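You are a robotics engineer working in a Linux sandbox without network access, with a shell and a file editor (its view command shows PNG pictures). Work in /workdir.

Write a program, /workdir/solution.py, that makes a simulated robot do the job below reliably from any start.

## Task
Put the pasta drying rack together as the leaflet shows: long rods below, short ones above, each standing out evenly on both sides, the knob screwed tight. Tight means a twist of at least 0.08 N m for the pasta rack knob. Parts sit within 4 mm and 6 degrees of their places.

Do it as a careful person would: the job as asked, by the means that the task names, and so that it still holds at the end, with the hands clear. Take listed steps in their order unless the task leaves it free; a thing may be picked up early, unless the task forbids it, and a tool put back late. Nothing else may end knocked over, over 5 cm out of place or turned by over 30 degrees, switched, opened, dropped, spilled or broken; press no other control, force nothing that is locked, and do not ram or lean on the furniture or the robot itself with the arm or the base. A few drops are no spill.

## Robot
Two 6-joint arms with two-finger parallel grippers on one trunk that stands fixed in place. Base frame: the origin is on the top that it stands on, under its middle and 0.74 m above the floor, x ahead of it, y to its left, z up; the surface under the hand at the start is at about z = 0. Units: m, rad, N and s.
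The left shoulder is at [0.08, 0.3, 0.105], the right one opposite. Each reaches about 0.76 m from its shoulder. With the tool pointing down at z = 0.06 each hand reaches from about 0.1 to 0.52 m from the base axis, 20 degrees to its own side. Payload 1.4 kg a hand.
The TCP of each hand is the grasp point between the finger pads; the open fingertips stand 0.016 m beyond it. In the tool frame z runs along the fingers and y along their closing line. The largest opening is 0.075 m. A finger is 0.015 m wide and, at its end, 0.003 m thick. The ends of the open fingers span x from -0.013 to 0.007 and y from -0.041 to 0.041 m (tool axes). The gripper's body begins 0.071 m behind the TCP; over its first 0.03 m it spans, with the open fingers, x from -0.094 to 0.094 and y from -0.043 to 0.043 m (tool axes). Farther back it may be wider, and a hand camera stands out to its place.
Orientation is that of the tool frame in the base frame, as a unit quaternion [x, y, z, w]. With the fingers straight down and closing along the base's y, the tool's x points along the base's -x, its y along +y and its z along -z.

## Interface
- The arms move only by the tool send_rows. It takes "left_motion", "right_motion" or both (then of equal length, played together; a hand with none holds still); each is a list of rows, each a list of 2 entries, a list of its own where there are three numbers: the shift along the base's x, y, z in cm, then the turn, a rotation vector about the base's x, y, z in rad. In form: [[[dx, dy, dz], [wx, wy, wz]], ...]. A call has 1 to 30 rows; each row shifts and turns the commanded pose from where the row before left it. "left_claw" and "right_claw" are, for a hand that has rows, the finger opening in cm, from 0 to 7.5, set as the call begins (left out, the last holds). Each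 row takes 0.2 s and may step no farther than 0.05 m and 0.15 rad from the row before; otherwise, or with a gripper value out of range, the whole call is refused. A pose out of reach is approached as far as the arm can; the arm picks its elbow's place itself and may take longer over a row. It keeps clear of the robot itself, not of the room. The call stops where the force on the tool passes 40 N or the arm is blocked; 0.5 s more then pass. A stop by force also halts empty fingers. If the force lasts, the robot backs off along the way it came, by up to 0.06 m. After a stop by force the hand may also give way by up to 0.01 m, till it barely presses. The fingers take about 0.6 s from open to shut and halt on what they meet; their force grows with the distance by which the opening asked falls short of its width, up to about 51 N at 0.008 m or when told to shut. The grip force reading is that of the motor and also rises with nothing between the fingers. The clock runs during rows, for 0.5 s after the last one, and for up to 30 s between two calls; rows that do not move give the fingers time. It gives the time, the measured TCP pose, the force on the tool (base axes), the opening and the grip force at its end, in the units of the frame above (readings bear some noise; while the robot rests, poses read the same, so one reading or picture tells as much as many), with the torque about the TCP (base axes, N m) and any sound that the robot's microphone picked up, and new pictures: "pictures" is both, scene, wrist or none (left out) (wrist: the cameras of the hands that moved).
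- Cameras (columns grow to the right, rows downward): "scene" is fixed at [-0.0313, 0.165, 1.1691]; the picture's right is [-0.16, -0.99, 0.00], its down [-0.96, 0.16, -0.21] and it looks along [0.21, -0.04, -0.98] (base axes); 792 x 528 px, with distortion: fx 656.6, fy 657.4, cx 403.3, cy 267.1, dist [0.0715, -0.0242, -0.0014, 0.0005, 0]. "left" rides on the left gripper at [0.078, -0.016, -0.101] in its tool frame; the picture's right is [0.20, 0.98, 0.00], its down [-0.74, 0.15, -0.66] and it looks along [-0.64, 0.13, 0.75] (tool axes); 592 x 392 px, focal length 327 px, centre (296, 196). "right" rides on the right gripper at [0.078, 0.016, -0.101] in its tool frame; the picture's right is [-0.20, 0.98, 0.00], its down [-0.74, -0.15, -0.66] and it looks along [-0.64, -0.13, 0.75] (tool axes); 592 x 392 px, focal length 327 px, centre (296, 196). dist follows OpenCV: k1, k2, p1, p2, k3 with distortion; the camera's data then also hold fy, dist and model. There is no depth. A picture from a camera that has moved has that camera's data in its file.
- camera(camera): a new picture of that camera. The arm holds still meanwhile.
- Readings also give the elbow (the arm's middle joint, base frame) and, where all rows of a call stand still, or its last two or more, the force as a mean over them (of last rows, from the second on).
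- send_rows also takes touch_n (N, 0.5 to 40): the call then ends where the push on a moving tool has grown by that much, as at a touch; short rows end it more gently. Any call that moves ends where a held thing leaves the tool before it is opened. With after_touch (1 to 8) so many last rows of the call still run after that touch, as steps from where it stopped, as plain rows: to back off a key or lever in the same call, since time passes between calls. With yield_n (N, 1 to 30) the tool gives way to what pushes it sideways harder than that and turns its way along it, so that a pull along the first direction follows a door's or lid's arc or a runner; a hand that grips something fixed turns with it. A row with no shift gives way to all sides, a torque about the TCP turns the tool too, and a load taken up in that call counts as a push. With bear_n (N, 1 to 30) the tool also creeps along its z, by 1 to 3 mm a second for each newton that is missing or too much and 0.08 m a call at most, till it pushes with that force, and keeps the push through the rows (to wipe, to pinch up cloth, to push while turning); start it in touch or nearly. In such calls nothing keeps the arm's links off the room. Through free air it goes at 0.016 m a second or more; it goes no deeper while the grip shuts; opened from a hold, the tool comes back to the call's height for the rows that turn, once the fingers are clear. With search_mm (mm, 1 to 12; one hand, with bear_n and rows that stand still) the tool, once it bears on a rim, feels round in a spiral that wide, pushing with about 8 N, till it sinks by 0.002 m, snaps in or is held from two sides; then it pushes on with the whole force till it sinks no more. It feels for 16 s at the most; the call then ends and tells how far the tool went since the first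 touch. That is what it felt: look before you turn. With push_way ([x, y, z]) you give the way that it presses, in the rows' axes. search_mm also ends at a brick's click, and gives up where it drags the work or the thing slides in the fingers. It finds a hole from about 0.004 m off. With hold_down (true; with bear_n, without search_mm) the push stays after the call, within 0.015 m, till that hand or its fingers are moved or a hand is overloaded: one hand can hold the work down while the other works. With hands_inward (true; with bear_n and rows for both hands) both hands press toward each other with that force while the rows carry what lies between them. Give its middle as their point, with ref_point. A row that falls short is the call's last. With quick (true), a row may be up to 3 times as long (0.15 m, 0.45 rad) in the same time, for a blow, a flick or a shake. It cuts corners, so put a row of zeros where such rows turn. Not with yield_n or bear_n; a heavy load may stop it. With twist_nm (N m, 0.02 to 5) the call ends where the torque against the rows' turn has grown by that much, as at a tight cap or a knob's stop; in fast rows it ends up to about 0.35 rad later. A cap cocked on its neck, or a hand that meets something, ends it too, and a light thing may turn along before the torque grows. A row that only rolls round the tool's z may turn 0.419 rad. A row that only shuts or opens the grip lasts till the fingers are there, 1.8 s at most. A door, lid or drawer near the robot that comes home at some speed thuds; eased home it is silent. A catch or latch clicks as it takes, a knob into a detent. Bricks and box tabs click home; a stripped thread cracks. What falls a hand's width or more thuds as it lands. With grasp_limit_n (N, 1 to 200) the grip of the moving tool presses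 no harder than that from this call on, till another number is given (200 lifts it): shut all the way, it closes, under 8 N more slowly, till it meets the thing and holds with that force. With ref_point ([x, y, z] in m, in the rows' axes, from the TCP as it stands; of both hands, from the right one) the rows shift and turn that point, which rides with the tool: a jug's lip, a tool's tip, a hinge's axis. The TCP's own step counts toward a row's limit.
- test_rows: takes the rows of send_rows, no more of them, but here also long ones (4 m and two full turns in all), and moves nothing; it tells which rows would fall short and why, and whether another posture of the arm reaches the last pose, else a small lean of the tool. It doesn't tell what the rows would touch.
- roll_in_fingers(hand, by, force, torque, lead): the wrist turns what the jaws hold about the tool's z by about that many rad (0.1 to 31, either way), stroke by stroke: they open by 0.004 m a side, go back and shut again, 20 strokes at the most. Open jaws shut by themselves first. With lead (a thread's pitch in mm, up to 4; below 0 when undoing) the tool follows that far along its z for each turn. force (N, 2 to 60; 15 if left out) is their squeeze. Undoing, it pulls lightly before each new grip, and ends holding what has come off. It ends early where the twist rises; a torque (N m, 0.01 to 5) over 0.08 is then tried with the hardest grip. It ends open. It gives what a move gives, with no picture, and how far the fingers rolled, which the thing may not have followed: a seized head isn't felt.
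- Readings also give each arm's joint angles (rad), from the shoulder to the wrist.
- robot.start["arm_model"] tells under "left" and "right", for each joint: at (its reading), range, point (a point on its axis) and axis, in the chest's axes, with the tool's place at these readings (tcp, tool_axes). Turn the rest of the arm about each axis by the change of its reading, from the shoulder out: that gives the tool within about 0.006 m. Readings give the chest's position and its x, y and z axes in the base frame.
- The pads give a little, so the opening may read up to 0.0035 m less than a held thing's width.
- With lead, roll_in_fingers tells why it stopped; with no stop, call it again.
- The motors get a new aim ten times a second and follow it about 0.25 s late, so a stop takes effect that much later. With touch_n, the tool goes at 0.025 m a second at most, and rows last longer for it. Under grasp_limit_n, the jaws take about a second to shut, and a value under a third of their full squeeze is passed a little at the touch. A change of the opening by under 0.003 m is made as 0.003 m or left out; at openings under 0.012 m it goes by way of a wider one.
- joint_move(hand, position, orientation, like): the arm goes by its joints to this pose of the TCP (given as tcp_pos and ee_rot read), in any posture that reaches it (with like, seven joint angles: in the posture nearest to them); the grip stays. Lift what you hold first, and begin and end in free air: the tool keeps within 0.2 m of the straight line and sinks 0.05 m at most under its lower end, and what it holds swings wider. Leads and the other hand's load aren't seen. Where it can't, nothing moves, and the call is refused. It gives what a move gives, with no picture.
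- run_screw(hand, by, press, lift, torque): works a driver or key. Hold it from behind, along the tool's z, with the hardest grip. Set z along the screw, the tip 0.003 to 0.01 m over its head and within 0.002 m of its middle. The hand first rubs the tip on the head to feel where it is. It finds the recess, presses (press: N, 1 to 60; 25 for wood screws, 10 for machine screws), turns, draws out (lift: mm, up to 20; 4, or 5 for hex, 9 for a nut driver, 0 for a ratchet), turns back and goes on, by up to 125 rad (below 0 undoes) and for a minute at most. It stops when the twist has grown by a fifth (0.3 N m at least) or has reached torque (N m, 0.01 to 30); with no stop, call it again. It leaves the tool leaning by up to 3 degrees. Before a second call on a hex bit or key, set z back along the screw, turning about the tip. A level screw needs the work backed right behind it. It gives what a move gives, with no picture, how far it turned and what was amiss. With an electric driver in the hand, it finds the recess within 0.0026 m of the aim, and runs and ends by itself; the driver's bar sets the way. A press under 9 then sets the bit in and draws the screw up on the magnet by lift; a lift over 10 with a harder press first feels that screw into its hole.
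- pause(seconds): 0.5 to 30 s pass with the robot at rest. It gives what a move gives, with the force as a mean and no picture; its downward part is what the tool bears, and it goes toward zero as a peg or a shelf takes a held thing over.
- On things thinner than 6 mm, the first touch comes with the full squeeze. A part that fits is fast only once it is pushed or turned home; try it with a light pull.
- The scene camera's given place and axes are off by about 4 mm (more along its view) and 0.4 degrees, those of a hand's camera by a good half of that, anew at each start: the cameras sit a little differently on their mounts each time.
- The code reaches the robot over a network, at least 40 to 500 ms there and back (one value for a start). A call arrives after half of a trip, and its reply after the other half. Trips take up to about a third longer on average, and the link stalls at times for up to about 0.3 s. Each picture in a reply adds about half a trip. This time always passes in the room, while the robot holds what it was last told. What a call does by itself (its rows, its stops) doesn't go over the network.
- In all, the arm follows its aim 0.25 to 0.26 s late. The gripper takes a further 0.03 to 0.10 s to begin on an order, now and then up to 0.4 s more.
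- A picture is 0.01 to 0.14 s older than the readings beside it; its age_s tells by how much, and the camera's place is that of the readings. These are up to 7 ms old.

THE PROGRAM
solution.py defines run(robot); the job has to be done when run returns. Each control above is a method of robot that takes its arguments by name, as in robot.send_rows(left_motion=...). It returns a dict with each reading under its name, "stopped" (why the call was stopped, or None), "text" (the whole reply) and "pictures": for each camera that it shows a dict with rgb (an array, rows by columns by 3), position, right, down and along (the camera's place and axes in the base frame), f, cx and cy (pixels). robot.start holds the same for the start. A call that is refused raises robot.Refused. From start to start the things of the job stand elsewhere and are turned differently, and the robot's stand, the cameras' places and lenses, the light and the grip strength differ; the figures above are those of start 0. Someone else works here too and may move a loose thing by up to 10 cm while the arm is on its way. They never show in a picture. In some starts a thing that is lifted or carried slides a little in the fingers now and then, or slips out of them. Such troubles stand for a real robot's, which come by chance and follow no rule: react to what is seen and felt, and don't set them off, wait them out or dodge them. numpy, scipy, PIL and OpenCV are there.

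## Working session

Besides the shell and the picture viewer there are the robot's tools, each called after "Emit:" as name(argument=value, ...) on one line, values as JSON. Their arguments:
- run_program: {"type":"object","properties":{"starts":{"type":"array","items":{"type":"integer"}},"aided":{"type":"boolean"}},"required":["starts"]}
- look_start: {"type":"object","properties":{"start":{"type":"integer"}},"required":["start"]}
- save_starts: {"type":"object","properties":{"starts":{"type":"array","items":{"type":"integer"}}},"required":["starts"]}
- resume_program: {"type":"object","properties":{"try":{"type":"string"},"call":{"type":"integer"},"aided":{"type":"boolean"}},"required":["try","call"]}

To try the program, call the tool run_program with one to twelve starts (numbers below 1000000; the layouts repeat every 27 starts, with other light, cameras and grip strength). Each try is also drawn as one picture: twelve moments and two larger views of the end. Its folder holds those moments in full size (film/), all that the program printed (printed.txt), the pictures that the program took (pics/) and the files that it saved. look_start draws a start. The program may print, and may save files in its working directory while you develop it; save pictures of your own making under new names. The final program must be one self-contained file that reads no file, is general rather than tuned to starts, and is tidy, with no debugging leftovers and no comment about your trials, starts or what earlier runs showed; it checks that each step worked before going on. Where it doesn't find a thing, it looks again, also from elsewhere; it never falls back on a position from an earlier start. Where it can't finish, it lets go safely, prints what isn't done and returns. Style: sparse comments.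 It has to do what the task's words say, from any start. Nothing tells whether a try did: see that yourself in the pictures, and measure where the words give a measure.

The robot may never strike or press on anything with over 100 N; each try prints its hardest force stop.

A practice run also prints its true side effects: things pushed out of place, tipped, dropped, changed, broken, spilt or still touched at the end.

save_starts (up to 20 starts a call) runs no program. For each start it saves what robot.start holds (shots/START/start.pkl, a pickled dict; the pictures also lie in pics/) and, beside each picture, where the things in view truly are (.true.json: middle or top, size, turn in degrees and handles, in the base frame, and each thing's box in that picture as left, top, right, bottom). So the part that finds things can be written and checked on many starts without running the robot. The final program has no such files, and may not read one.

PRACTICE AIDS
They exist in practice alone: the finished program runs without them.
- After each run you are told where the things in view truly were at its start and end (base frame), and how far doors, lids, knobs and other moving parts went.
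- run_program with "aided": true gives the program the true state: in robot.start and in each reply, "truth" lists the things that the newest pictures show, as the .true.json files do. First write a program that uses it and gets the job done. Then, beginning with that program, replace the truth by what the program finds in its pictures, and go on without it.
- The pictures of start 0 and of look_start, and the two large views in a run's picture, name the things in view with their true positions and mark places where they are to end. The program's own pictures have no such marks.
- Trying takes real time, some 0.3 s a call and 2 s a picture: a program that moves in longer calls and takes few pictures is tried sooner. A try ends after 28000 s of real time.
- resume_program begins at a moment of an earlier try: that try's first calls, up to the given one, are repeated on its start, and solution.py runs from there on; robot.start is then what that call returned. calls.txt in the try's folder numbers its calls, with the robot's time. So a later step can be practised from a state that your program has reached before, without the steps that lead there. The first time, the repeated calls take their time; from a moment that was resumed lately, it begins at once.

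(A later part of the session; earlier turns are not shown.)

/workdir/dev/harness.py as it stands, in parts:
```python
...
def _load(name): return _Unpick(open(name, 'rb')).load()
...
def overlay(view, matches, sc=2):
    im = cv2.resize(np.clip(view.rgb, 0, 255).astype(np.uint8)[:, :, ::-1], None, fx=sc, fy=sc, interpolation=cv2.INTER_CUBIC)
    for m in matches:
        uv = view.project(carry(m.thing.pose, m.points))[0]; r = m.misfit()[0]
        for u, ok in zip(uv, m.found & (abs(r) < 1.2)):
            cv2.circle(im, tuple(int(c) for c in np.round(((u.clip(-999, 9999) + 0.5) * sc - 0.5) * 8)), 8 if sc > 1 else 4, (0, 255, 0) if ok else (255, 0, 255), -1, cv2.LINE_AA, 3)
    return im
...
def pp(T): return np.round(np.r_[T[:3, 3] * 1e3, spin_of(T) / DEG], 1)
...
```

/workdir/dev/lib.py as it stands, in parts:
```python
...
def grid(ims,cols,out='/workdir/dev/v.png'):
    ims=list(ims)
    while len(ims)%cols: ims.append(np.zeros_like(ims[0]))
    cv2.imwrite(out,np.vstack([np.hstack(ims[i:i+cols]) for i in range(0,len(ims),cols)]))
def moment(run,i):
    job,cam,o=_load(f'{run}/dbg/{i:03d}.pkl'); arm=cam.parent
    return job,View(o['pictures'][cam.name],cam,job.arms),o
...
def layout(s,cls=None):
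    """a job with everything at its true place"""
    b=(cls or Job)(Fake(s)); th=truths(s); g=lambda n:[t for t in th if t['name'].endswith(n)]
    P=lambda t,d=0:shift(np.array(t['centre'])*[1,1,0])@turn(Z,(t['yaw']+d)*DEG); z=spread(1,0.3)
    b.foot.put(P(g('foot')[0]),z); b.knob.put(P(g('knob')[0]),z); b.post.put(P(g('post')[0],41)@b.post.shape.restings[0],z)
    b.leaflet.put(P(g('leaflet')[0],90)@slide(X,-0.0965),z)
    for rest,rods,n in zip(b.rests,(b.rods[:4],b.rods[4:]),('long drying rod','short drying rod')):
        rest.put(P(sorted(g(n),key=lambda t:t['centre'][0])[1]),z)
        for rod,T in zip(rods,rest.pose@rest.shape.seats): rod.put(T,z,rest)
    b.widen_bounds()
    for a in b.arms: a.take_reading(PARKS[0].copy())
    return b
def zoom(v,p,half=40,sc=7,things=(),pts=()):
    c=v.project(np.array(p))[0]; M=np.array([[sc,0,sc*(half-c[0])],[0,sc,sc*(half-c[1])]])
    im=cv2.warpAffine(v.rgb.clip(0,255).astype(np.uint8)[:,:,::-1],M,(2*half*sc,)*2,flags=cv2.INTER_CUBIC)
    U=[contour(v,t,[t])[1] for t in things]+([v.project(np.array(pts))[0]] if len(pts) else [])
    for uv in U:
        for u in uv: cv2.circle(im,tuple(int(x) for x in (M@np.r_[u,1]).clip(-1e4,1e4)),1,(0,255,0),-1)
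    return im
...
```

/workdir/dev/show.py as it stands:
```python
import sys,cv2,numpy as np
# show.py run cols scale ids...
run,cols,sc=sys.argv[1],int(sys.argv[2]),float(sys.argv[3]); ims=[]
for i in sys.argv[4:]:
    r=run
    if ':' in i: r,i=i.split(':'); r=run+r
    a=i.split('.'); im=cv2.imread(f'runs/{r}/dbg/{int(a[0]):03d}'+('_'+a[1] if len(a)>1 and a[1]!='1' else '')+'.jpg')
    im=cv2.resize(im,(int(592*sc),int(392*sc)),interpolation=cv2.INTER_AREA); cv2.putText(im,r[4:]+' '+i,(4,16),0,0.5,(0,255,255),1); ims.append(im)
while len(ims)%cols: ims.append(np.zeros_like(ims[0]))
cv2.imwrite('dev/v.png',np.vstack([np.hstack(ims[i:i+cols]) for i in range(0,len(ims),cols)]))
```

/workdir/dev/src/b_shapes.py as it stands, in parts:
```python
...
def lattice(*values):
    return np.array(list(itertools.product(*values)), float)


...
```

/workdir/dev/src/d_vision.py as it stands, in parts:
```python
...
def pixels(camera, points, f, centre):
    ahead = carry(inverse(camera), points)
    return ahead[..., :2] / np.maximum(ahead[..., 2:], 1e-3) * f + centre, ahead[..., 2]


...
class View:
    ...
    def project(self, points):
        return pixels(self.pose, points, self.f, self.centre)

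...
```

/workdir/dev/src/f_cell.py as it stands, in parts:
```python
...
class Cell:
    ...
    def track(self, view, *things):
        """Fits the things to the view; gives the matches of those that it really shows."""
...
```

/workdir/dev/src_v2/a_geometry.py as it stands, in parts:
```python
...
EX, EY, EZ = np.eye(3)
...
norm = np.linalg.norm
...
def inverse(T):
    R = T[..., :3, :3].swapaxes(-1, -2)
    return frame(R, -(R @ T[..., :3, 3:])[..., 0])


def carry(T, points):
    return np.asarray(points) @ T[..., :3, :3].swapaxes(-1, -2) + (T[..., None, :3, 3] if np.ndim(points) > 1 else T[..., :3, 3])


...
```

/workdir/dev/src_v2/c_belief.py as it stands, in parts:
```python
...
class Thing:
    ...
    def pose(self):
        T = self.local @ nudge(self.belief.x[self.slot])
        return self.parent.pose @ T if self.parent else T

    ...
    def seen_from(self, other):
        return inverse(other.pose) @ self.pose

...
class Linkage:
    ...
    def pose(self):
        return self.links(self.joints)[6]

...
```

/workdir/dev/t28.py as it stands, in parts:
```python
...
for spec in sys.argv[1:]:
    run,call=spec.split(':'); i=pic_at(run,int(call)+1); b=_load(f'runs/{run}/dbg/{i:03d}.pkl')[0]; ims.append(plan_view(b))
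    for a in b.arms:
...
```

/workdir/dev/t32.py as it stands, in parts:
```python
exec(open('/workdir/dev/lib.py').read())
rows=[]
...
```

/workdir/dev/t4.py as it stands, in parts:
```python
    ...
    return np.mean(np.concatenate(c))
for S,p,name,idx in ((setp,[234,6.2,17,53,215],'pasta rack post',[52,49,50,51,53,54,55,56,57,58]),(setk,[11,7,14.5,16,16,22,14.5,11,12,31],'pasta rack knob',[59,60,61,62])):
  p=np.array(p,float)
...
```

```bash
cd /workdir && for r in 26 23 14; do echo == $r; grep -v "   fit \|glance\|settle" runs/027_start$r/log.txt | sed -n '/CHECKPOINT fit_rod5/,$p' | sed 's/ t0//g; s/ y-\?[0-9]*//g' | cut -c1-230 | head -48; done
```

```text
== 26
[453 1141s] CHECKPOINT fit_rod5
[453 1141s] lift short rod left 0.46 hold [-10.7   0.  -73.7 110.8   0.  141.8]
[463 1160s] lift done [ -9.2  -0.2 -72.9 109.5  -0.  142.7] w 10.8
[463 1160s] present short rod
[478 1203s] has_entered progress [16.   1.5] doubt [0.71 0.83 0.76]
[480 1203s] has_entered done True
[483 1216s] leave progress [127.3   0.4] doubt [0.76 0.83 0.78]
[483 1216s] release left
[485 1220s] measure short rod
[489 1232s] measure done [ -0.3  -1.  217.5  87.8  23.3 -23.5] foot [421.4 187.5  -0.2  -0.    0.2 151.6]
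      TRUTH foot(422,189,15) post(422,189,144) lrod(452,245,137 t54) lrod(421,192,166 t54) lrod(422,189,112 t36) lrod(423,189,85 t54) srod(421,189,247 t71) srod(422,189,193 t18) srod(421,189,220 t54) knob(81,-114,16)
[489 1232s] CHECKPOINT fit_rod6
[489 1232s] study knob
[494 1255s] study done True [  80.1 -116.3   -0.2    0.1   -0.1   -0.2]
[494 1255s] lift knob left 0.36 hold [ -0.7   0.   17.7   0.  137.    0. ]
[504 1278s] lift done [ -3.3  -0.5  20.5   0.7 133.7   0.5] w 28.8
[504 1278s] present knob
[504 1278s] park right
[532 1375s] present knob
[552 1429s] SETBACK the knob cannot be seen at its place @ attempt/fit_knob/start_knob/enter/present 
      TRUTH foot(422,189,15) post(422,189,144) lrod(452,245,137 t54) lrod(421,192,166 t54) lrod(422,189,112 t36) lrod(423,189,85 t54) srod(422,189,247 t72) srod(423,189,193 t18) srod(421,189,220 t54) knob(413,190,301 t2)
[552 1429s] recover 
[554 1433s] lay_down left [223.3 203.2   0.    0.    0.   27.9]
[557 1441s] release left
[563 1454s] study knob
[567 1471s] study done True [215.6 200.9  -0.6  -0.2  -0.1   0.8]
[567 1471s] lift knob left 0.34 hold [ -0.7   0.   17.7   0.  137.    0. ]
[576 1492s] lift done [ -1.4  -0.   18.3   0.  137.6   0.6] w 30.1
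[576 1492s] present knob
[585 1520s] SETBACK the knob cannot be seen at its place @ attempt/fit_knob/start_knob/enter/present 
      TRUTH foot(422,189,15) post(422,189,144) lrod(452,245,137 t54) lrod(421,192,166 t54) lrod(422,189,112 t36) lrod(423,189,85 t54) srod(422,189,247 t72) srod(423,189,193 t18) srod(421,189,220 t54) knob(422,189,320 t1)
[585 1520s] recover 
[587 1524s] lay_down left [170.8 154.6   0.    0.    0.  -10.4]
[590 1532s] release left
[596 1548s] study knob
[600 1565s] study done True [165.4 155.9  -0.9   0.   -0.1  -1. ]
[600 1565s] lift knob left 0.32 hold [ -0.7   0.   17.7   0.  137.    0. ]
[600 1565s] park right
[610 1588s] lift done [ -3.   -0.4  17.9   1.1 134.4   1.4] w 28.9
[610 1588s] present knob
[622 1626s] SETBACK the knob cannot be seen at its place @ attempt/fit_knob/start_knob/enter/present 
      TRUTH foot(422,189,15) post(422,189,144) lrod(452,245,137 t54) lrod(421,192,166 t54) lrod(422,189,112 t36) lrod(423,189,85 t54) srod(422,189,247 t72) srod(423,189,193 t18) srod(421,189,220 t54) knob(421,189,302 t3)
[622 1626s] recover 
[624 1629s] lay_down left [209.4 166.9   0.    0.    0.   -0.7]
[624 1629s] park right
[628 1642s] release left
[634 1658s] study knob
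[638 1673s] study done True [203.5 167.4  -0.6   0.1  -0.1  -1.1]
== 23
[418 1162s] CHECKPOINT fit_rod5
[418 1162s] lift short rod right 0.42 hold [ -2.9   0.  -93.3 141.8   0.  110.8]
[427 1182s] lift done [  -1.8   -0.4  -93.4 -141.6    0.1 -111. ] w 10.7
[427 1182s] present short rod
[441 1224s] has_entered progress [16.5  1. ] doubt [0.82 0.86 0.67]
[443 1224s] has_entered done True
[446 1237s] leave progress [127.1   0.4] doubt [0.82 0.89 0.7 ]
[446 1237s] release right
[448 1242s] measure short rod
[452 1253s] measure done [ -1.   -0.8 217.8 -87.6  23.6  23.5] foot [ 314.3 -276.2   -0.2   -0.     0.1   52.2]
      TRUTH foot(312,-277,15) post(312,-277,144) lrod(312,-276,112 t72) lrod(312,-276,139) lrod(311,-277,166 t72) lrod(313,-276,85 t54) srod(312,-278,220 t54) srod(312,-277,247 t72) srod(313,-276,193 t72) knob(205,-565,16)
[452 1253s] CHECKPOINT fit_rod6
[452 1253s] study knob
[456 1268s] study done True [ 208.5 -563.9    0.    -0.    -0.    -2.6]
[456 1268s] lift knob right 0.16 hold [ -0.7   0.   17.7   0.  135.    0. ]
[465 1314s] lift done [ -2.4   0.2  15.5   0.3 134.2   2.1] w 29.0
[465 1314s] present knob
[474 1345s] SETBACK the knob cannot be seen at its place @ attempt/fit_knob/start_knob/enter/present 
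      TRUTH foot(312,-277,15) post(312,-277,144) lrod(312,-276,112 t72) lrod(312,-276,139) lrod(311,-277,166 t72) lrod(313,-276,85 t54) srod(312,-278,220 t54) srod(312,-277,247 t72) srod(313,-276,193 t72) knob(313,-275,319 t1)
[474 1345s] recover 
[476 1347s] lay_down right [177.7  76.4  16.   35.5  84.8 -35.5]
[476 1347s] park left
[480 1364s] release right
[486 1384s] study knob
[490 1401s] study done True [168.9  70.6  15.2  35.8  84.9 -35.7]
[490 1401s] lift knob right 0.46 hold [ -0.8   0.   17.6   0.  125.    0. ]
[490 1401s] park left
[500 1425s] lift done [ -3.6   0.6  18.    0.4 125.4   0.2] w 29.0
[500 1425s] present knob
[511 1457s] SETBACK the knob cannot be seen at its place @ attempt/fit_knob/start_knob/enter/present 
      TRUTH foot(312,-277,15) post(312,-277,144) lrod(312,-276,112 t72) lrod(312,-276,139) lrod(311,-277,166 t72) lrod(313,-276,85 t54) srod(312,-278,220 t54) srod(312,-277,247 t72) srod(313,-276,193 t72) knob(311,-277,300 t1)
[511 1457s] recover 
[513 1459s] lay_down right [207.4  73.6  16.   38.1  84.  -38.1]
[513 1459s] park left
[518 1478s] release right
[524 1492s] study knob
[530 1517s] study done True [204.2  77.9  12.7  33.1  73.1 -47.2]
[530 1517s] lift knob right 0.54 hold [ -0.8   0.   17.6   0.  125.    0. ]
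[530 1517s] park left
[541 1546s] lift done [ -6.    0.   22.3  -0.8 131.5  -0.1] w 28.8
[541 1546s] present knob
[553 1579s] park left
[556 1593s] leave progress [7.1 2.8] doubt [0.52 1.1  0.5 ]
[556 1593s] release right
[558 1597s] measure knob
[562 1610s] measure done [ -0.2  -0.  241.9  -0.6  -0.1   0.1] foot [ 315.8 -275.    -0.4   -0.     0.1   51.7]
      TRUTH foot(312,-277,15) post(312,-277,144) lrod(312,-276,112 t72) lrod(312,-276,139) lrod(311,-277,166 t72) lrod(313,-276,85 t54) srod(313,-278,220 t54) srod(313,-277,247 t72) srod(313,-276,193 t72) knob(312,-277,287)
[562 1610s] park left
== 14
[372 938s] CHECKPOINT fit_rod5
[372 938s] lift short rod right 0.84 hold [ -2.6   0.  -95.4   0.   62.    0. ]
[381 958s] lift done [ -2.8  -0.8 -95.3  -0.7  61.9  -0. ] w 10.9
[381 958s] present short rod
[394 990s] has_entered progress [13.8  0.8] doubt [0.77 0.92 0.69]
[396 990s] has_entered done False
[397 995s] present short rod
[409 1023s] has_entered progress [17.4  0.1] doubt [0.64 0.8  0.53]
[411 1023s] has_entered done False
[412 1029s] present short rod
[423 1051s] has_entered progress [14.4  1.5] doubt [0.69 0.87 0.41]
[425 1051s] has_entered done True
[428 1063s] leave progress [126.2   1. ] doubt [0.82 1.02 0.44]
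[428 1063s] release right
[430 1068s] measure short rod
[434 1079s] measure done [ -0.3   0.8 217.   84.9  35.1 -35.4] foot [272.5 153.3  -0.1   0.    0.1 -39.5]
      TRUTH foot(274,150,15) post(274,150,144) lrod(274,149,166 t36) lrod(273,149,139 t54) lrod(271,150,112 t54) lrod(274,150,85 t36) srod(274,149,220 t54) srod(274,149,247 t54) srod(271,152,193 t54) knob(238,-277,16)
[434 1079s] CHECKPOINT fit_rod6
[434 1079s] study knob
[438 1093s] study done True [ 237.2 -276.4   -1.2   -0.     0.    -2.4]
[438 1093s] lift knob right 0.78 hold [ -0.3   0.   18.  178.5   0.   23.5]
[438 1093s] park left
[448 1125s] lift done [  -0.1   -0.4   18.6 -176.    -0.4  -27.3] w 28.9
[448 1125s] lay_down right [452.5 -46.4   2.    0.    0.   97.2]
[451 1133s] release right
[453 1137s] study knob
[457 1150s] study done True [451.5 -45.8  -0.5  -0.1  -0.1  -1.9]
[457 1150s] lift knob left 0.33 hold [ -0.7   0.   17.7   0.  137.    0. ]
[457 1150s] park right
[468 1177s] lift done [ -3.5  -0.4  16.6  -0.5 137.2   0.1] w 30.3
[468 1177s] present knob
[476 1203s] SETBACK the knob cannot be seen at its place @ attempt/fit_knob/start_knob/enter/present 
      TRUTH foot(274,150,15) post(274,150,144) lrod(274,149,166 t36) lrod(273,149,139 t54) lrod(271,150,112 t54) lrod(274,150,85 t36) srod(274,149,220 t54) srod(274,149,247 t54) srod(271,152,193 t54) knob(274,150,317)
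[476 1203s] recover 
[478 1205s] lay_down left [103.8  38.8   0.    0.    0.  -80.3]
[481 1213s]   !! {'stopped': "stopped in row 12 (left hand): the force on the tool passed its limit at 44 N (the readings are from after the stop) (hand on the robot's body); the commanded pose is now the measured one", 'stops so 
[481 1213s] SETBACK the left arm stopped: stopped in row 12 (left hand): the force on the tool passed its limit at 44 N (the readings are from after the stop) (hand on the robot's body); the commanded pose is now the measured one 
      TRUTH foot(274,150,15) post(274,150,144) lrod(274,149,166 t36) lrod(273,149,139 t54) lrod(271,150,112 t54) lrod(274,150,85 t36) srod(274,149,220 t54) srod(274,149,247 t54) srod(271,152,193 t54) knob(95,49,41 t3)
[481 1213s] recover 
[482 1215s]   !! {'stops so far': '1, the hardest at 44 N'}
[483 1215s] lay_down left [ 226.8 -261.5    0.     0.     0.   -38.3]
[483 1215s] park right
[484 1221s]   !! {'stops so far': '1, the hardest at 44 N'}
[485 1226s]   !! {'stops so far': '1, the hardest at 44 N'}
[487 1228s]   !! {'left hand out of reach, approached as far as the arm can': "row 5 (row 5: the arm would meet the robot's body; short by 0.008 m and 0.0 rad)", 'stops so far': '1, the hardest at 44 N'}
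[487 1228s] SETBACK the left arm stopped: out of reach @ lay_down/glide/follow/drive/send 
      TRUTH foot(274,150,15) post(274,150,144) lrod(274,149,166 t36) lrod(273,149,139 t54) lrod(271,150,112 t54) lrod(274,150,85 t36) srod(274,149,220 t54) srod(274,149,247 t54) srod(271,152,193 t54) knob(224,-264,52 t5)
[487 1228s] recover 
```

```bash
cd /workdir && cat > dev/moves.py <<'EOF'
exec(open('/workdir/dev/lib.py').read())
for run in sys.argv[1:]:
    last={}; out=[]
    for i in range(1,len(glob.glob(f'runs/{run}/dbg/*.pkl'))+1):
        job,cam,o=_load(f'runs/{run}/dbg/{i:03d}.pkl'); th=o.get('truth') or []
        post=[np.array(t['centre']) for t in th if t['name'].endswith('post')]
        for t in th:
            c=np.array(t['centre']); n=t['name'].replace('pasta rack ','')
            if 'drying rod' in n:
                if not post or c[2]<0.07 or norm((c-post[0])[:2])>0.09: continue
                lv=round((c[2]-0.085)/0.027)
                if lv+3>len(job.rack): continue
                n=f'rod{lv}'; c=(c-post[0])*[1,1,0]
            elif n in('post','knob'): continue
            if n in last and norm(c-last[n][0])>0.0021: out.append(f'{n}@{last[n][1]}-{i} ({len(job.rack)}) {np.round((c-last[n][0])[:2]*1e3).astype(int)}')
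            if n not in last or norm(c-last[n][0])>0.0021: last[n]=c,i
            else: last[n]=last[n][0],i
    print(run,'; '.join(out))
EOF
python dev/moves.py $(ls runs | grep ^027)
```

```text
027_start0 leaflet@29-30 (2) [ 5 -2]; foot@90-91 (7) [-3 -5]; rod4@90-91 (7) [2 2]; rod0@138-139 (10) [-1  2]; rod2@151-152 (10) [ 2 -1]; rod3@154-155 (10) [ 2 -1]; rod5@155-156 (10) [ 1 -2]; rod6@158-159 (10) [ 2 -1]; rod4@160-161 (10) [-2  1]; rod2@164-165 (10) [ 2 -1]; foot@166-167 (10) [0 4]; rod2@166-167 (10) [-4 -2]; rod0@166-167 (10) [ 1 -2]; rod6@166-167 (10) [-3  0]; rod5@166-167 (10) [-3  1]; rod4@166-167 (10) [ 2 -4]; rod2@175-176 (10) [1 3]
027_start1 foot@17-18 (1) [  3 -26]; foot@38-39 (2) [6 0]; rod2@86-87 (5) [-1  2]; rod3@104-105 (6) [-3  1]; foot@110-111 (6) [ 3 -3]; rod4@148-149 (9) [-1 -2]; leaflet@186-187 (9) [2 1]
027_start12 foot@31-32 (1) [ 0 -3]; foot@32-33 (2) [-2 -1]; foot@80-81 (5) [4 2]; rod3@97-98 (6) [-1 -2]; rod1@107-108 (6) [ 1 -2]; foot@113-114 (7) [2 4]; rod2@113-114 (7) [-1  2]; foot@129-130 (8) [ 1 -6]; rod0@139-140 (8) [-2 -2]; rod0@141-142 (8) [2 2]; rod6@162-163 (10) [-2 -1]; rod5@173-174 (10) [ 1 -2]; rod4@175-176 (10) [ 1 -2]; rod2@176-177 (10) [ 1 -2]; rod3@177-178 (10) [-1 -2]; foot@186-187 (10) [ 3 -2]; rod3@186-187 (10) [-2  2]; rod0@186-187 (10) [-1 -2]; foot@187-188 (10) [ 6 -3]; rod1@187-188 (10) [-5  0]; rod2@187-188 (10) [1 3]; rod3@187-188 (10) [1 4]; rod0@187-188 (10) [-2  3]; rod5@187-188 (10) [-3  0]; rod6@187-188 (10) [2 2]; rod1@199-200 (10) [3 1]
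027_start14 foot@17-18 (1) [69 23]; foot@25-26 (1) [  0 -22]; foot@72-73 (4) [-7  1]; foot@89-90 (5) [  2 -27]; rod1@89-90 (5) [-2  2]; rod0@101-102 (6) [-2  1]; rod4@125-126 (8) [-3  2]
027_start18 foot@41-42 (3) [-23  -1]; foot@105-106 (8) [28 -2]; rod3@105-106 (8) [2 1]; rod2@105-106 (8) [ 2 -1]; foot@170-171 (9) [  0 -30]
027_start2 
027_start22 foot@59-60 (4) [ 4 -5]; leaflet@64-65 (4) [ 3 -1]; foot@101-102 (7) [ 4 -7]
027_start23 foot@17-18 (1) [51  1]; rod0@69-70 (3) [0 3]; rod0@79-80 (4) [ 1 -2]; rod1@83-84 (4) [-1 -2]; foot@113-114 (6) [-1 -4]; rod1@136-137 (7) [-2  1]; rod0@136-137 (7) [-2  1]; rod5@191-192 (10) [ 1 -2]; rod6@200-201 (10) [ 2 -1]; rod6@208-209 (10) [ 1 -2]; foot@218-219 (10) [2 6]; rod1@218-219 (10) [2 1]
027_start26 foot@13-14 (1) [58 34]; foot@31-32 (1) [-15   0]; foot@74-75 (3) [ 1 -3]; foot@87-88 (4) [ 3 -1]; rod0@87-88 (4) [1 2]; rod2@117-118 (6) [29 57]
027_start3 long rod rest@40-41 (3) [3 0]; leaflet@74-75 (4) [ 3 -1]; foot@79-80 (4) [-2 -2]; foot@142-143 (9) [ 0 32]; rod6@200-201 (10) [ 2 -1]; foot@204-205 (10) [-1  7]; rod2@204-205 (10) [1 2]; rod6@204-205 (10) [-3 -1]; rod0@177-206 (10) [ 1 -2]; foot@209-210 (10) [0 5]
027_start7 foot@19-20 (1) [20  1]; foot@61-62 (3) [11  0]; foot@77-78 (4) [-1 -2]; rod0@108-109 (6) [-2 -1]; rod5@144-145 (9) [-1 -2]
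027_start8 foot@17-18 (1) [51 -4]; foot@33-34 (1) [-2 -1]; foot@34-35 (2) [-2 -1]; foot@74-75 (5) [4 4]; rod2@96-97 (6) [-2 -1]; short rod rest@121-122 (7) [3 0]; long rod rest@169-170 (9) [-12   5]
```

```bash
cd /workdir && grep -B12 "not where it was seen" runs/027_start23/log.txt | grep -v TRUTH | cut -c1-260 | head -30;  grep -B8 "not where it was seen" runs/027_start14/log.txt | grep -v TRUTH | cut -c1-260 | head -22; grep -B8 "not where it was seen" runs/027_start3/log.txt | grep -v TRUTH | cut -c1-260 | head -12; echo; sed -n '/fit 114.1/,/fit 119.1/p' runs/027_start26/log.txt | cut -c1-200 | grep -v "fit 1..\.[2-9]"
```

```text
[721 2082s]    fit 233.1 left surprise 1 foot n25 1.00/0.00 d0.5 | post n43 1.00/0.00 d0.5
[721 2082s]    fit 233.2 left surprise 1 foot n25 1.00/0.00 d0.5 | post n43 1.00/0.00 d0.5
[721 2082s]    fit 233.3 left surprise 11 foot n26 0.92/0.00 d1.4 | post n43 1.00/0.00 d1.4 | long rod n23 0.91/0.00 d1.4 | long rod n21 0.90/0.92 d1.4 | long rod n38 0.92/1.00 d1.4 | long rod n67 0.81/0.90 d1.5 | short rod n22 0.95/0.95 d1.4 | short rod n51 0
[721 2082s]    fit 233.4 left surprise 11 foot n26 0.92/0.00 d1.4 | post n43 1.00/0.00 d1.4 | long rod n23 0.91/0.00 d1.4 | long rod n21 0.90/0.92 d1.4 | long rod n38 0.92/1.00 d1.4 | long rod n67 0.81/0.90 d1.5 | short rod n22 0.95/0.95 d1.4 | short rod n51 0
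[723 2090s]    fit 234.1 right surprise 5 post n62 1.00/0.00 d1.1
[723 2090s]    fit 234.2 right surprise 5 post n62 1.00/0.00 d1.1
[723 2090s]    fit 234.3 right surprise 21 post n62 1.00/0.00 d1.8 | long rod n22 1.00/0.17 d1.4 | long rod n32 0.72/0.58 d1.3 | short rod n94 0.96/0.58 d1.1 | short rod n94 0.87/0.31 d1.1 | knob n42 0.95/0.00 d1.0
[723 2090s]    fit 234.4 right surprise 21 post n62 1.00/0.00 d1.8 | long rod n22 1.00/0.17 d1.4 | long rod n32 0.72/0.58 d1.3 | short rod n94 0.96/0.58 d1.1 | short rod n94 0.87/0.31 d1.1 | knob n42 0.95/0.00 d1.0
[723 2090s]    fit 234.5 right surprise 21 post n62 1.00/0.00 d1.8 | long rod n22 1.00/0.17 d1.4 | long rod n32 0.69/0.58 d1.3 | short rod n94 0.96/0.58 d1.1 | short rod n90 0.99/0.97 d2.1 | knob n42 0.95/0.00 d1.0
[723 2090s] measure done [ -0.3  -4.2 217.7 -87.5  24.8  24.5] foot [ 315.4 -269.3   -0.6   -0.     0.    22.3]
[723 2090s] guide short rod right 0.79 hold [ -2.9   0.  -83.2 110.8   0.  141.8] by [ 0.   0.  -4.2  0.   0.   0. ]
[725 2097s] SETBACK the short rod is not where it was seen @ attempt/fit_rod/correct/guide/take 
--
[725 2097s] measure short rod
[727 2103s]    fit 236.1 right surprise 0 post n54 0.94/0.00 d2.2
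[727 2103s]    fit 236.2 right surprise 0 post n53 0.97/0.00 d2.3
[727 2103s]    fit 236.3 right surprise 5 post n54 0.97/0.00 d0.6 | long rod n16 0.94/1.00 d0.7 | long rod n40 0.70/0.89 d0.7 | short rod n42 0.76/0.00 d0.7 | short rod n109 1.00/1.00 d0.8 | knob n36 0.97/0.00 d0.8
[727 2103s]    fit 236.4 right surprise 5 post n54 0.97/0.00 d0.6 | long rod n16 0.94/1.00 d0.7 | long rod n40 0.70/0.89 d0.7 | short rod n42 0.76/0.00 d0.7 | short rod n109 1.00/1.00 d0.8 | knob n36 0.97/0.00 d0.8
[729 2108s]    fit 237.1 right surprise 12 post n65 1.00/0.00 d1.4
[729 2108s]    fit 237.2 right surprise 12 post n65 1.00/0.00 d1.4
[729 2108s]    fit 237.3 right surprise 28 post n66 1.00/0.00 d1.2 | short rod n69 1.00/1.00 d2.0 | short rod n68 1.00/1.00 d2.3 | knob n40 1.00/0.00 d2.2
[729 2108s]    fit 237.4 right surprise 28 post n66 1.00/0.00 d1.2 | short rod n69 1.00/1.00 d2.0 | short rod n68 1.00/1.00 d2.3 | knob n40 1.00/0.00 d2.2
[729 2108s] measure done [ -0.3  -4.4 217.7  87.5  24.6 -24.9] foot [ 316.2 -269.3   -0.6   -0.     0.    22.3]
[729 2108s] guide short rod right 0.80 hold [ -2.9   0.  -83.2 110.8   0.  141.8] by [ 0.   0.  -4.4  0.   0.   0. ]
[731 2116s] SETBACK the short rod is not where it was seen @ attempt/fit_rod/correct/guide/take 
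--
[733 2121s]    fit 239.4 right surprise 4 post n51 0.83/0.00 d1.9 | short rod n36 0.94/0.00 d1.6 | short rod n69 1.00/1.00 d1.3 | knob n29 1.00/0.00 d1.5
[735 2127s]    fit 240.1 left surprise 1 post n99 0.95/0.00 d0.6
[735 2127s]    fit 240.2 left surprise 1 post n99 0.95/0.00 d0.6
[735 2127s]    fit 240.3 left surprise 19 post n100 0.94/0.00 d1.6 | long rod n25 0.88/0.58 d1.6 | long rod n60 0.83/0.33 d1.7 | long rod n62 0.61/0.92 d1.6 | long rod n63 0.95/0.00 d1.7 | short rod n71 0.99/0.96 d1.7 | short rod n38 0.08/0.25 d1.7 | short rod
[185 465s]    fit 62.2 right surprise 8 foot n108 0.98/0.00 d2.3 | post n204 0.99/0.84 d2.3
[185 465s]    fit 62.3 right surprise 15 foot n107 0.99/0.00 d2.6 | post n205 0.99/0.77 d2.6 | long rod n94 0.98/1.00 d2.7 | long rod n58 0.88/0.44 d2.4
[185 465s]    fit 62.4 right surprise 15 foot n107 0.99/0.00 d2.6 | post n205 0.99/0.77 d2.6 | long rod n94 0.98/1.00 d2.7 | long rod n58 0.88/0.44 d2.4
[185 465s]    fit 62.5 right surprise 10 foot n107 1.00/0.00 d2.2 | post n205 0.99/0.70 d2.2 | long rod n94 0.98/0.87 d2.3 | long rod n60 0.95/0.93 d1.4
[185 465s] measure done [ -3.8  -3.1  82.1 -63.5  63.5  -0.2] foot [276.  177.6   0.1  -0.   -0.   55.7]
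[185 465s] guide long rod left 0.84 hold [  -3.     0.  -134.   127.3    0.   127.3] by [0.  0.  4.9 0.  0.  0. ]
[185 465s] park right
[188 478s] SETBACK the long rod is not where it was seen @ attempt/fit_rod/correct/guide/take 
--
[190 485s]    fit 64.4 left surprise 8 foot n82 0.90/0.00 d0.8 | post n220 0.98/0.88 d0.9 | long rod n83 0.96/0.58 d1.0 | long rod n105 0.94/1.00 d2.8
[192 489s]    fit 65.1 left surprise 2 foot n38 1.00/0.00 d0.6 | post n276 0.93/0.88 d0.6
[192 489s]    fit 65.2 left surprise 2 foot n38 1.00/0.00 d0.6 | post n276 0.93/0.88 d0.6
[192 489s]    fit 65.3 left surprise 6 foot n38 1.00/0.00 d0.6 | post n276 0.93/0.87 d0.6 | long rod n103 0.98/0.88 d0.6 | long rod n131 0.98/1.00 d0.7
[192 489s]    fit 65.4 left surprise 6 foot n38 1.00/0.00 d0.6 | post n276 0.93/0.87 d0.6 | long rod n103 0.98/0.88 d0.6 | long rod n131 0.98/1.00 d0.7
[192 489s] measure done [ -2.3  -1.5  82.1 -63.6  63.5  -0.1] foot [274.9 178.1   0.1  -0.   -0.   55.6]
[192 489s] guide long rod left 0.84 hold [  -3.     0.  -134.   127.3    0.   127.3] by [-0.   0.   2.7  0.   0.   0. ]
[194 496s] SETBACK the long rod is not where it was seen @ attempt/fit_rod/correct/guide/take 
[653 1871s]    fit 205.1 left surprise 9 post n32 0.50/0.00 d4.1
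[653 1871s]    fit 205.2 left surprise 9 post n32 0.50/0.00 d4.1
[653 1871s]    fit 205.3 left surprise 1 post n32 0.71/0.00 d4.2
[653 1871s]    fit 205.4 left surprise 11 post n35 0.47/0.00 d4.2 | short rod n41 1.00/0.00 d4.4 | short rod n102 1.00/1.00 d4.5 | knob n62 0.90/0.00 d4.6
[653 1871s]    fit 205.5 left surprise 11 post n35 0.47/0.00 d4.2 | short rod n41 1.00/0.00 d4.4 | short rod n102 1.00/1.00 d4.5 | knob n62 0.90/0.00 d4.6
[653 1871s]    fit 205.6 left surprise 5 post n34 0.67/0.00 d5.1 | short rod n40 0.68/0.00 d5.0 | short rod n102 0.95/0.79 d5.0 | knob n61 0.87/0.00 d5.1
[653 1871s]    fit 205.7 left surprise 11 short rod n41 0.98/0.00 d4.5 | short rod n102 1.00/1.00 d4.5 | knob n67 0.88/0.00 d4.6
[653 1871s]    fit 205.8 left surprise 11 short rod n41 0.98/0.00 d4.4 | short rod n102 1.00/1.00 d4.5 | knob n67 0.88/0.00 d4.6
[653 1871s] SETBACK the rack is not where it was seen @ run/run/attempt/attempt/fit_knob/tighten 

[335 831s]    fit 114.1 right surprise 13 post n165 1.00/0.89 d2.9
[335 831s] measure done [ -1.7   1.1 136.1  71.5  55.2  12. ] foot [420.1 188.5  -0.2  -0.    0.2 152. ]
      TRUTH foot(422,189,15 y-29 t0) post(422,189,144 y152 t0) lrod(422,188,139 y-118 t54) lrod(421,192,166 y-73 t54) lrod(423,189,112 y-164 t36) lrod(423,189,85 y151 t54) knob(81,-114,16 y64 t0)
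[335 831s] CHECKPOINT fit_rod3
[335 831s] lift short rod left 0.55 hold [ -2.6   0.  -95.4   0.   62.    0. ]
[335 831s] park right
[338 843s]    fit 115.1 left surprise 1 short rod n157 0.96/1.00 d3.4
[341 848s]    fit 116.1 left surprise 2 short rod n160 0.97/1.00 d0.9
[346 857s]    fit 117.1 left surprise 1 short rod n31 0.23/0.58 d1.1
[346 857s] lift done [ -5.   -0.2 -94.9  -0.1  61.9  -0. ] w 10.6
[346 857s] present short rod
[348 861s]    fit 118.1 left surprise 19 short rod n41 0.37/1.00 d2.6 | foot n83 0.63/0.00 d2.4 | post n53 0.97/0.00 d2.3 | long rod n57 0.93/1.00 d2.0 | long rod n59 0.98/0.80 d2.0 | long rod n54 0.0
[348 861s] glance done False progress [-27.1   3.7] doubt [4.95 4.97 2.15]
[350 869s]    fit 119.1 right surprise 31 short rod n80 0.33/0.33 d5.7 | foot n71 0.92/0.00 d2.8 | post n179 0.95/0.95 d2.7 | long rod n49 0.98/0.00 d2.5 | long rod n85 0.99/1.00 d2.5 | long rod n72 0
```

```bash
cd /workdir && python dev/show.py 027_start 3 0.8 23:235 14:63 3:205 26:115 26:116 26:117 26:118 26:119 26:114
```

```text
(no output)
```

View /workdir/dev/v.png

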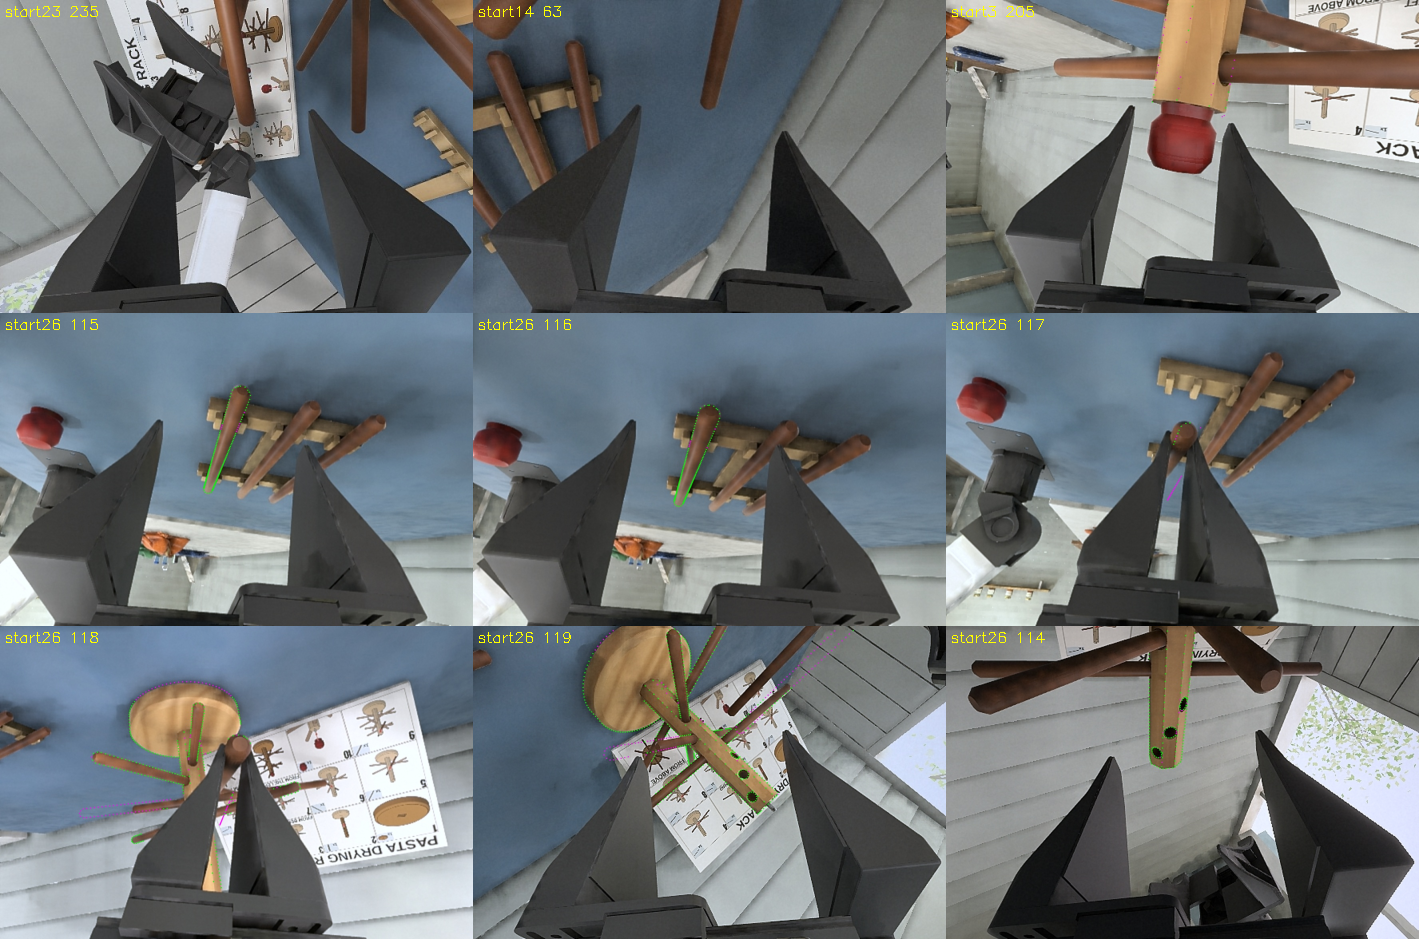

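```bash
cd /workdir && cat > dev/slips.py <<'EOF'
exec(open('/workdir/dev/lib.py').read())
for run in sys.argv[1:]:
    out=[]; prev=None
    for i in range(1,len(glob.glob(f'runs/{run}/dbg/*.pkl'))+1):
        job,cam,o=_load(f'runs/{run}/dbg/{i:03d}.pkl'); th=o.get('truth') or []
        arm=[a for a in job.arms if a.held]
        if not arm: prev=None; continue
        arm=arm[0]; t=arm.held; mid={'post':0.114,'knob':0.0155}.get(t.name,0)*EZ; c=carry(t.pose,mid)
        cand=[np.array(x['centre']) for x in th if x['name'].endswith(t.name.replace(' rod',' drying rod'))]
        if not cand: continue
        tr=min(cand,key=lambda p:norm(p-c)); loc=carry(inverse(arm.pose),tr)
        if prev is None: prev=carry(inverse(arm.pose),c)
        if norm(loc-prev)>0.0065: out.append(f'{i} {t.name} {np.round((loc-prev)*1e3).astype(int)} (world off {np.round((tr-c)*1e3).astype(int)}) hold {np.round(pp(inverse(t.seen_from(arm)))[[0,2]])} w{arm.opening*1e3:.1f}')
        prev=loc
    print(run,'\n   '.join(out))
EOF
python dev/slips.py $(ls runs | grep ^027)
```

```text
027_start0 
027_start1 
027_start12 
027_start14 42 long rod [ 4 -5  5] (world off [ 3 -3  0]) hold [ -6. -50.] w10.9
   54 long rod [-6  4  0] (world off [ 1 -2  1]) hold [ -5. -48.] w10.9
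   95 long rod [ 5 -5  2] (world off [ 3 -1 -1]) hold [  -6. -134.] w10.9
027_start18 71 long rod [ 1 -5  6] (world off [ 4 -1 -2]) hold [ -5. -48.] w10.8
027_start2 
027_start22 
027_start23 63 long rod [ 5 -1  4] (world off [ 1 -4 -1]) hold [ -4. -48.] w10.7
027_start26 25 post [ 0 -1 -7] (world off [1 4 3]) hold [ -6. 115.] w33.6
   37 post [0 1 8] (world off [ 2  6 -1]) hold [ -3. 117.] w33.5
   117 short rod [13  1 21] (world off [  0   2 -24]) hold [ -5. -95.] w10.6
027_start3 41 long rod [ 0  3 11] (world off [ 7 -1 -9]) hold [ -3. -46.] w10.6
027_start7 
027_start8 
```

```bash
cd /workdir && grep -B5 "hand missed" runs/027_start8/log.txt | grep -v "TRUTH\|\.2 " | cut -c1-200; grep -n "" runs/027_start8/calls.txt | sed -n '335,350p' | cut -c1-200; ls runs/027_start8; cat runs/027_start8/printed.txt | head -20
```

```text
[317 774s] lift short rod right 0.47 hold [ -2.6   0.  -49.4   0.   62.    0. ]
[319 780s]    fit 108.1 right surprise 1 short rod n160 0.96/1.00 d0.9
[322 785s]    fit 109.1 right surprise 1 short rod n160 0.94/1.00 d0.3
[325 790s] SETBACK the hand missed the short rod @ fit_rod/thread_rod/fetch/lift/take 
--
[335 814s] lift short rod right 0.61 hold [ -2.6   0.  -49.4   0.   62.    0. ]
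[338 823s]    fit 114.1 right surprise 8 short rod n160 0.93/1.00 d1.6
[342 830s]    fit 115.1 right surprise 3 short rod n160 0.97/0.95 d0.9
[345 836s] SETBACK the hand missed the short rod @ fit_rod/thread_rod/fetch/lift/take 
--
[357 866s]    fit 120.1 right surprise 2 short rod n160 0.99/1.00 d1.0
[359 869s]    fit 121.1 right surprise 3 short rod n160 0.94/0.77 d0.6
[359 869s]    fit 121.3 right surprise 2 short rod n160 0.97/1.00 d2.7
[362 874s] SETBACK the hand missed the short rod @ fit_rod/thread_rod/fetch/lift/take 
335:335 814.3 s camera
336:336 821.7 s send_rows
337:337 823.1 s send_rows
338:338 823.2 s camera
339:339 825.7 s send_rows
340:340 827.9 s send_rows
341:341 830.1 s send_rows
342:342 830.2 s camera
343:343 831.8 s send_rows
344:344 834.1 s send_rows
345:345 835.5 s send_rows
346:346 836.9 s send_rows
347:347 839.3 s send_rows
348:348 842.1 s send_rows
349:349 842.1 s camera
350:350 847.7 s send_rows
calls.txt
ck_fit_post.pkl
ck_fit_rod0.pkl
ck_fit_rod1.pkl
ck_fit_rod2.pkl
ck_fit_rod3.pkl
ck_fit_rod4.pkl
ck_fit_rod5.pkl
ck_fit_rod6.pkl
ck_stand_clear.pkl
ck_survey.pkl
dbg
film
film.png
log.txt
pics
printed.txt
solution.py
the hand missed the short rod; trying again
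the hand missed the short rod; trying again
the hand missed the short rod; trying again
the knob cannot be seen at its place; trying again
the right arm stopped: out of reach; trying again
the knob cannot be seen at its place; trying again
Not done (the knob cannot be seen at its place): the knob, the last check of rod 1, the last check of rod 2, the last check of rod 3, the last check of rod 4, the last check of rod 5, the last check of rod 6, the last check of rod 7.
```

```bash
cd /workdir && cat > dev/t33.py <<'EOF'
exec(open('/workdir/dev/lib.py').read())
ims=[]
for r,i in ((8,109),(8,121),(26,116),(3,40),(14,94),(7,40)):
    job,v,o=moment(f'runs/027_start{r}',i); job.track(v,job.at_hand)
    rest=job.at_hand.parent
    if rest not in job.rests: print(r,i,'no'); continue
    t=[x for x in o['truth'] if x['name']==rest.name[:-1]+' rest'][0]
    rod=min([x for x in o['truth'] if 'drying rod' in x['name']],key=lambda x:norm(x['centre']-job.at_hand.pose[:3,3]))
    print(r,i,'rod in rest belief',pp(job.at_hand.seen_from(rest))[:3],'truth',np.round(rest.pose[:3,:3].T@(np.array(rod['centre'])-t['centre'])*1e3,1))
    s=rest.shape; pts=[[a*s.span+b,y,z] for a in (1,-1) for b in (-0.008,0.008) for y in np.linspace(*s.sides,30) for z in (0,0.018)]
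    ims.append(zoom(v,job.at_hand.pose[:3,3],115,3,[job.at_hand],carry(rest.pose,pts)))
grid(ims,2)
EOF
python dev/t33.py
```

```text
8 109 rod in rest belief [-0.1  0.4 18.1] truth [ 0. -0.  9.]
8 121 no
26 116 rod in rest belief [ 0.1 46.  18.1] truth [ 0.  46.3  9. ]
3 40 rod in rest belief [  0.4 -45.2  18. ] truth [ -0.3 -68.6   9. ]
14 94 no
7 40 no
```

View /workdir/dev/v.png

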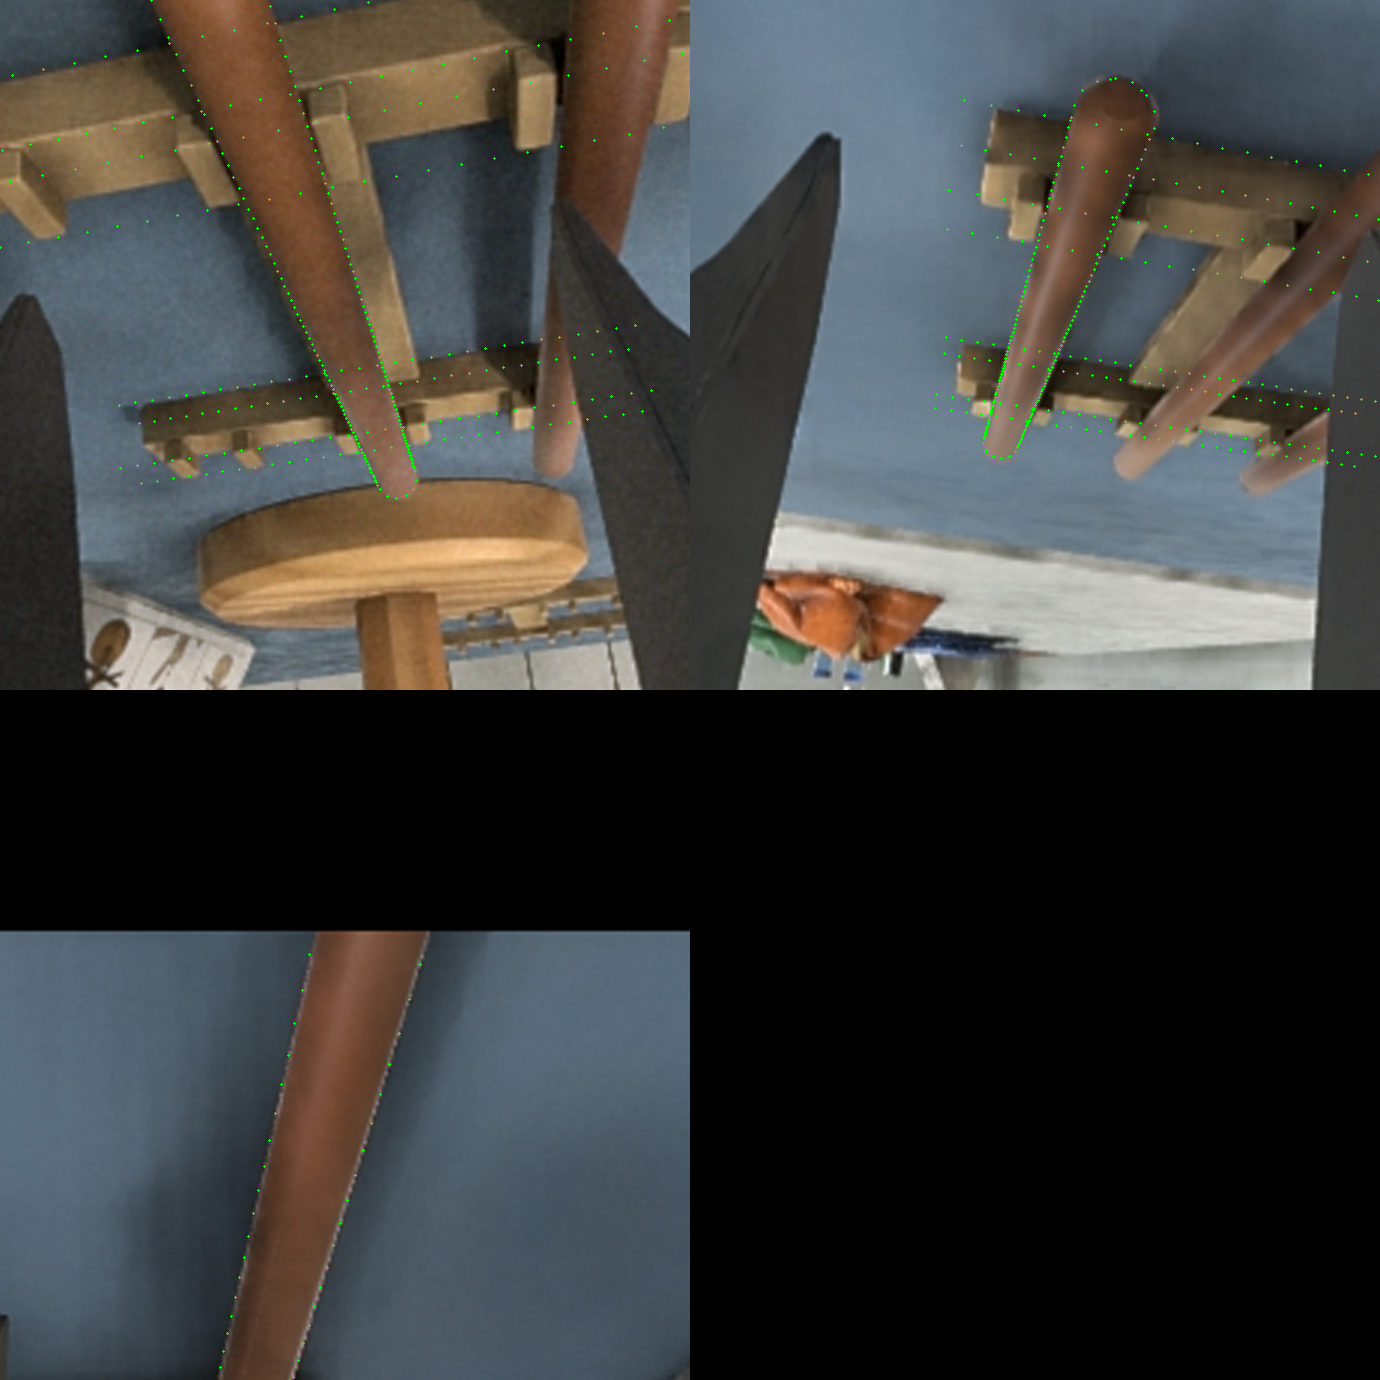

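```bash
cd /workdir && cat > dev/t34.py <<'EOF'
exec(open('/workdir/dev/lib.py').read())
c=[]
for r in (14,1,22,8):
    for i in range(1,len(glob.glob(f'runs/027_start{r}/dbg/*.pkl'))+1):
        job,cam,o=_load(f'runs/027_start{r}/dbg/{i:03d}.pkl')
        if not cam.parent: continue
        uv,d=pixels(cam.pose,np.array([[0.03,0,0.03]]),327,np.array([296,196]))
        if d[0]>0.1 and 150<uv[0,0]<440 and 60<uv[0,1]<170: c.append((d[0],r,i))
c.sort(); print(c[:30]); ims=[]
for d,r,i in c[:24:4]:
    job,v,o=moment(f'runs/027_start{r}',i); im=overlay(v,[],1)
    for p in lattice(np.arange(-0.1,0.21,0.05),np.arange(-0.4,0.41,0.05),[0]):
        u,dd=v.project(p)
        if dd>0.02 and abs(u).max()<2000: cv2.circle(im,tuple(int(x) for x in u),2,(0,0,255) if abs(p[0])<1e-6 or abs(p[1])<1e-6 else (0,255,0),-1)
    ims.append(im)
grid(ims,2)
EOF
python dev/t34.py
```

```text
[(np.float64(0.16327292355849335), 14, 171), (np.float64(0.2597417168866512), 1, 116)]
```

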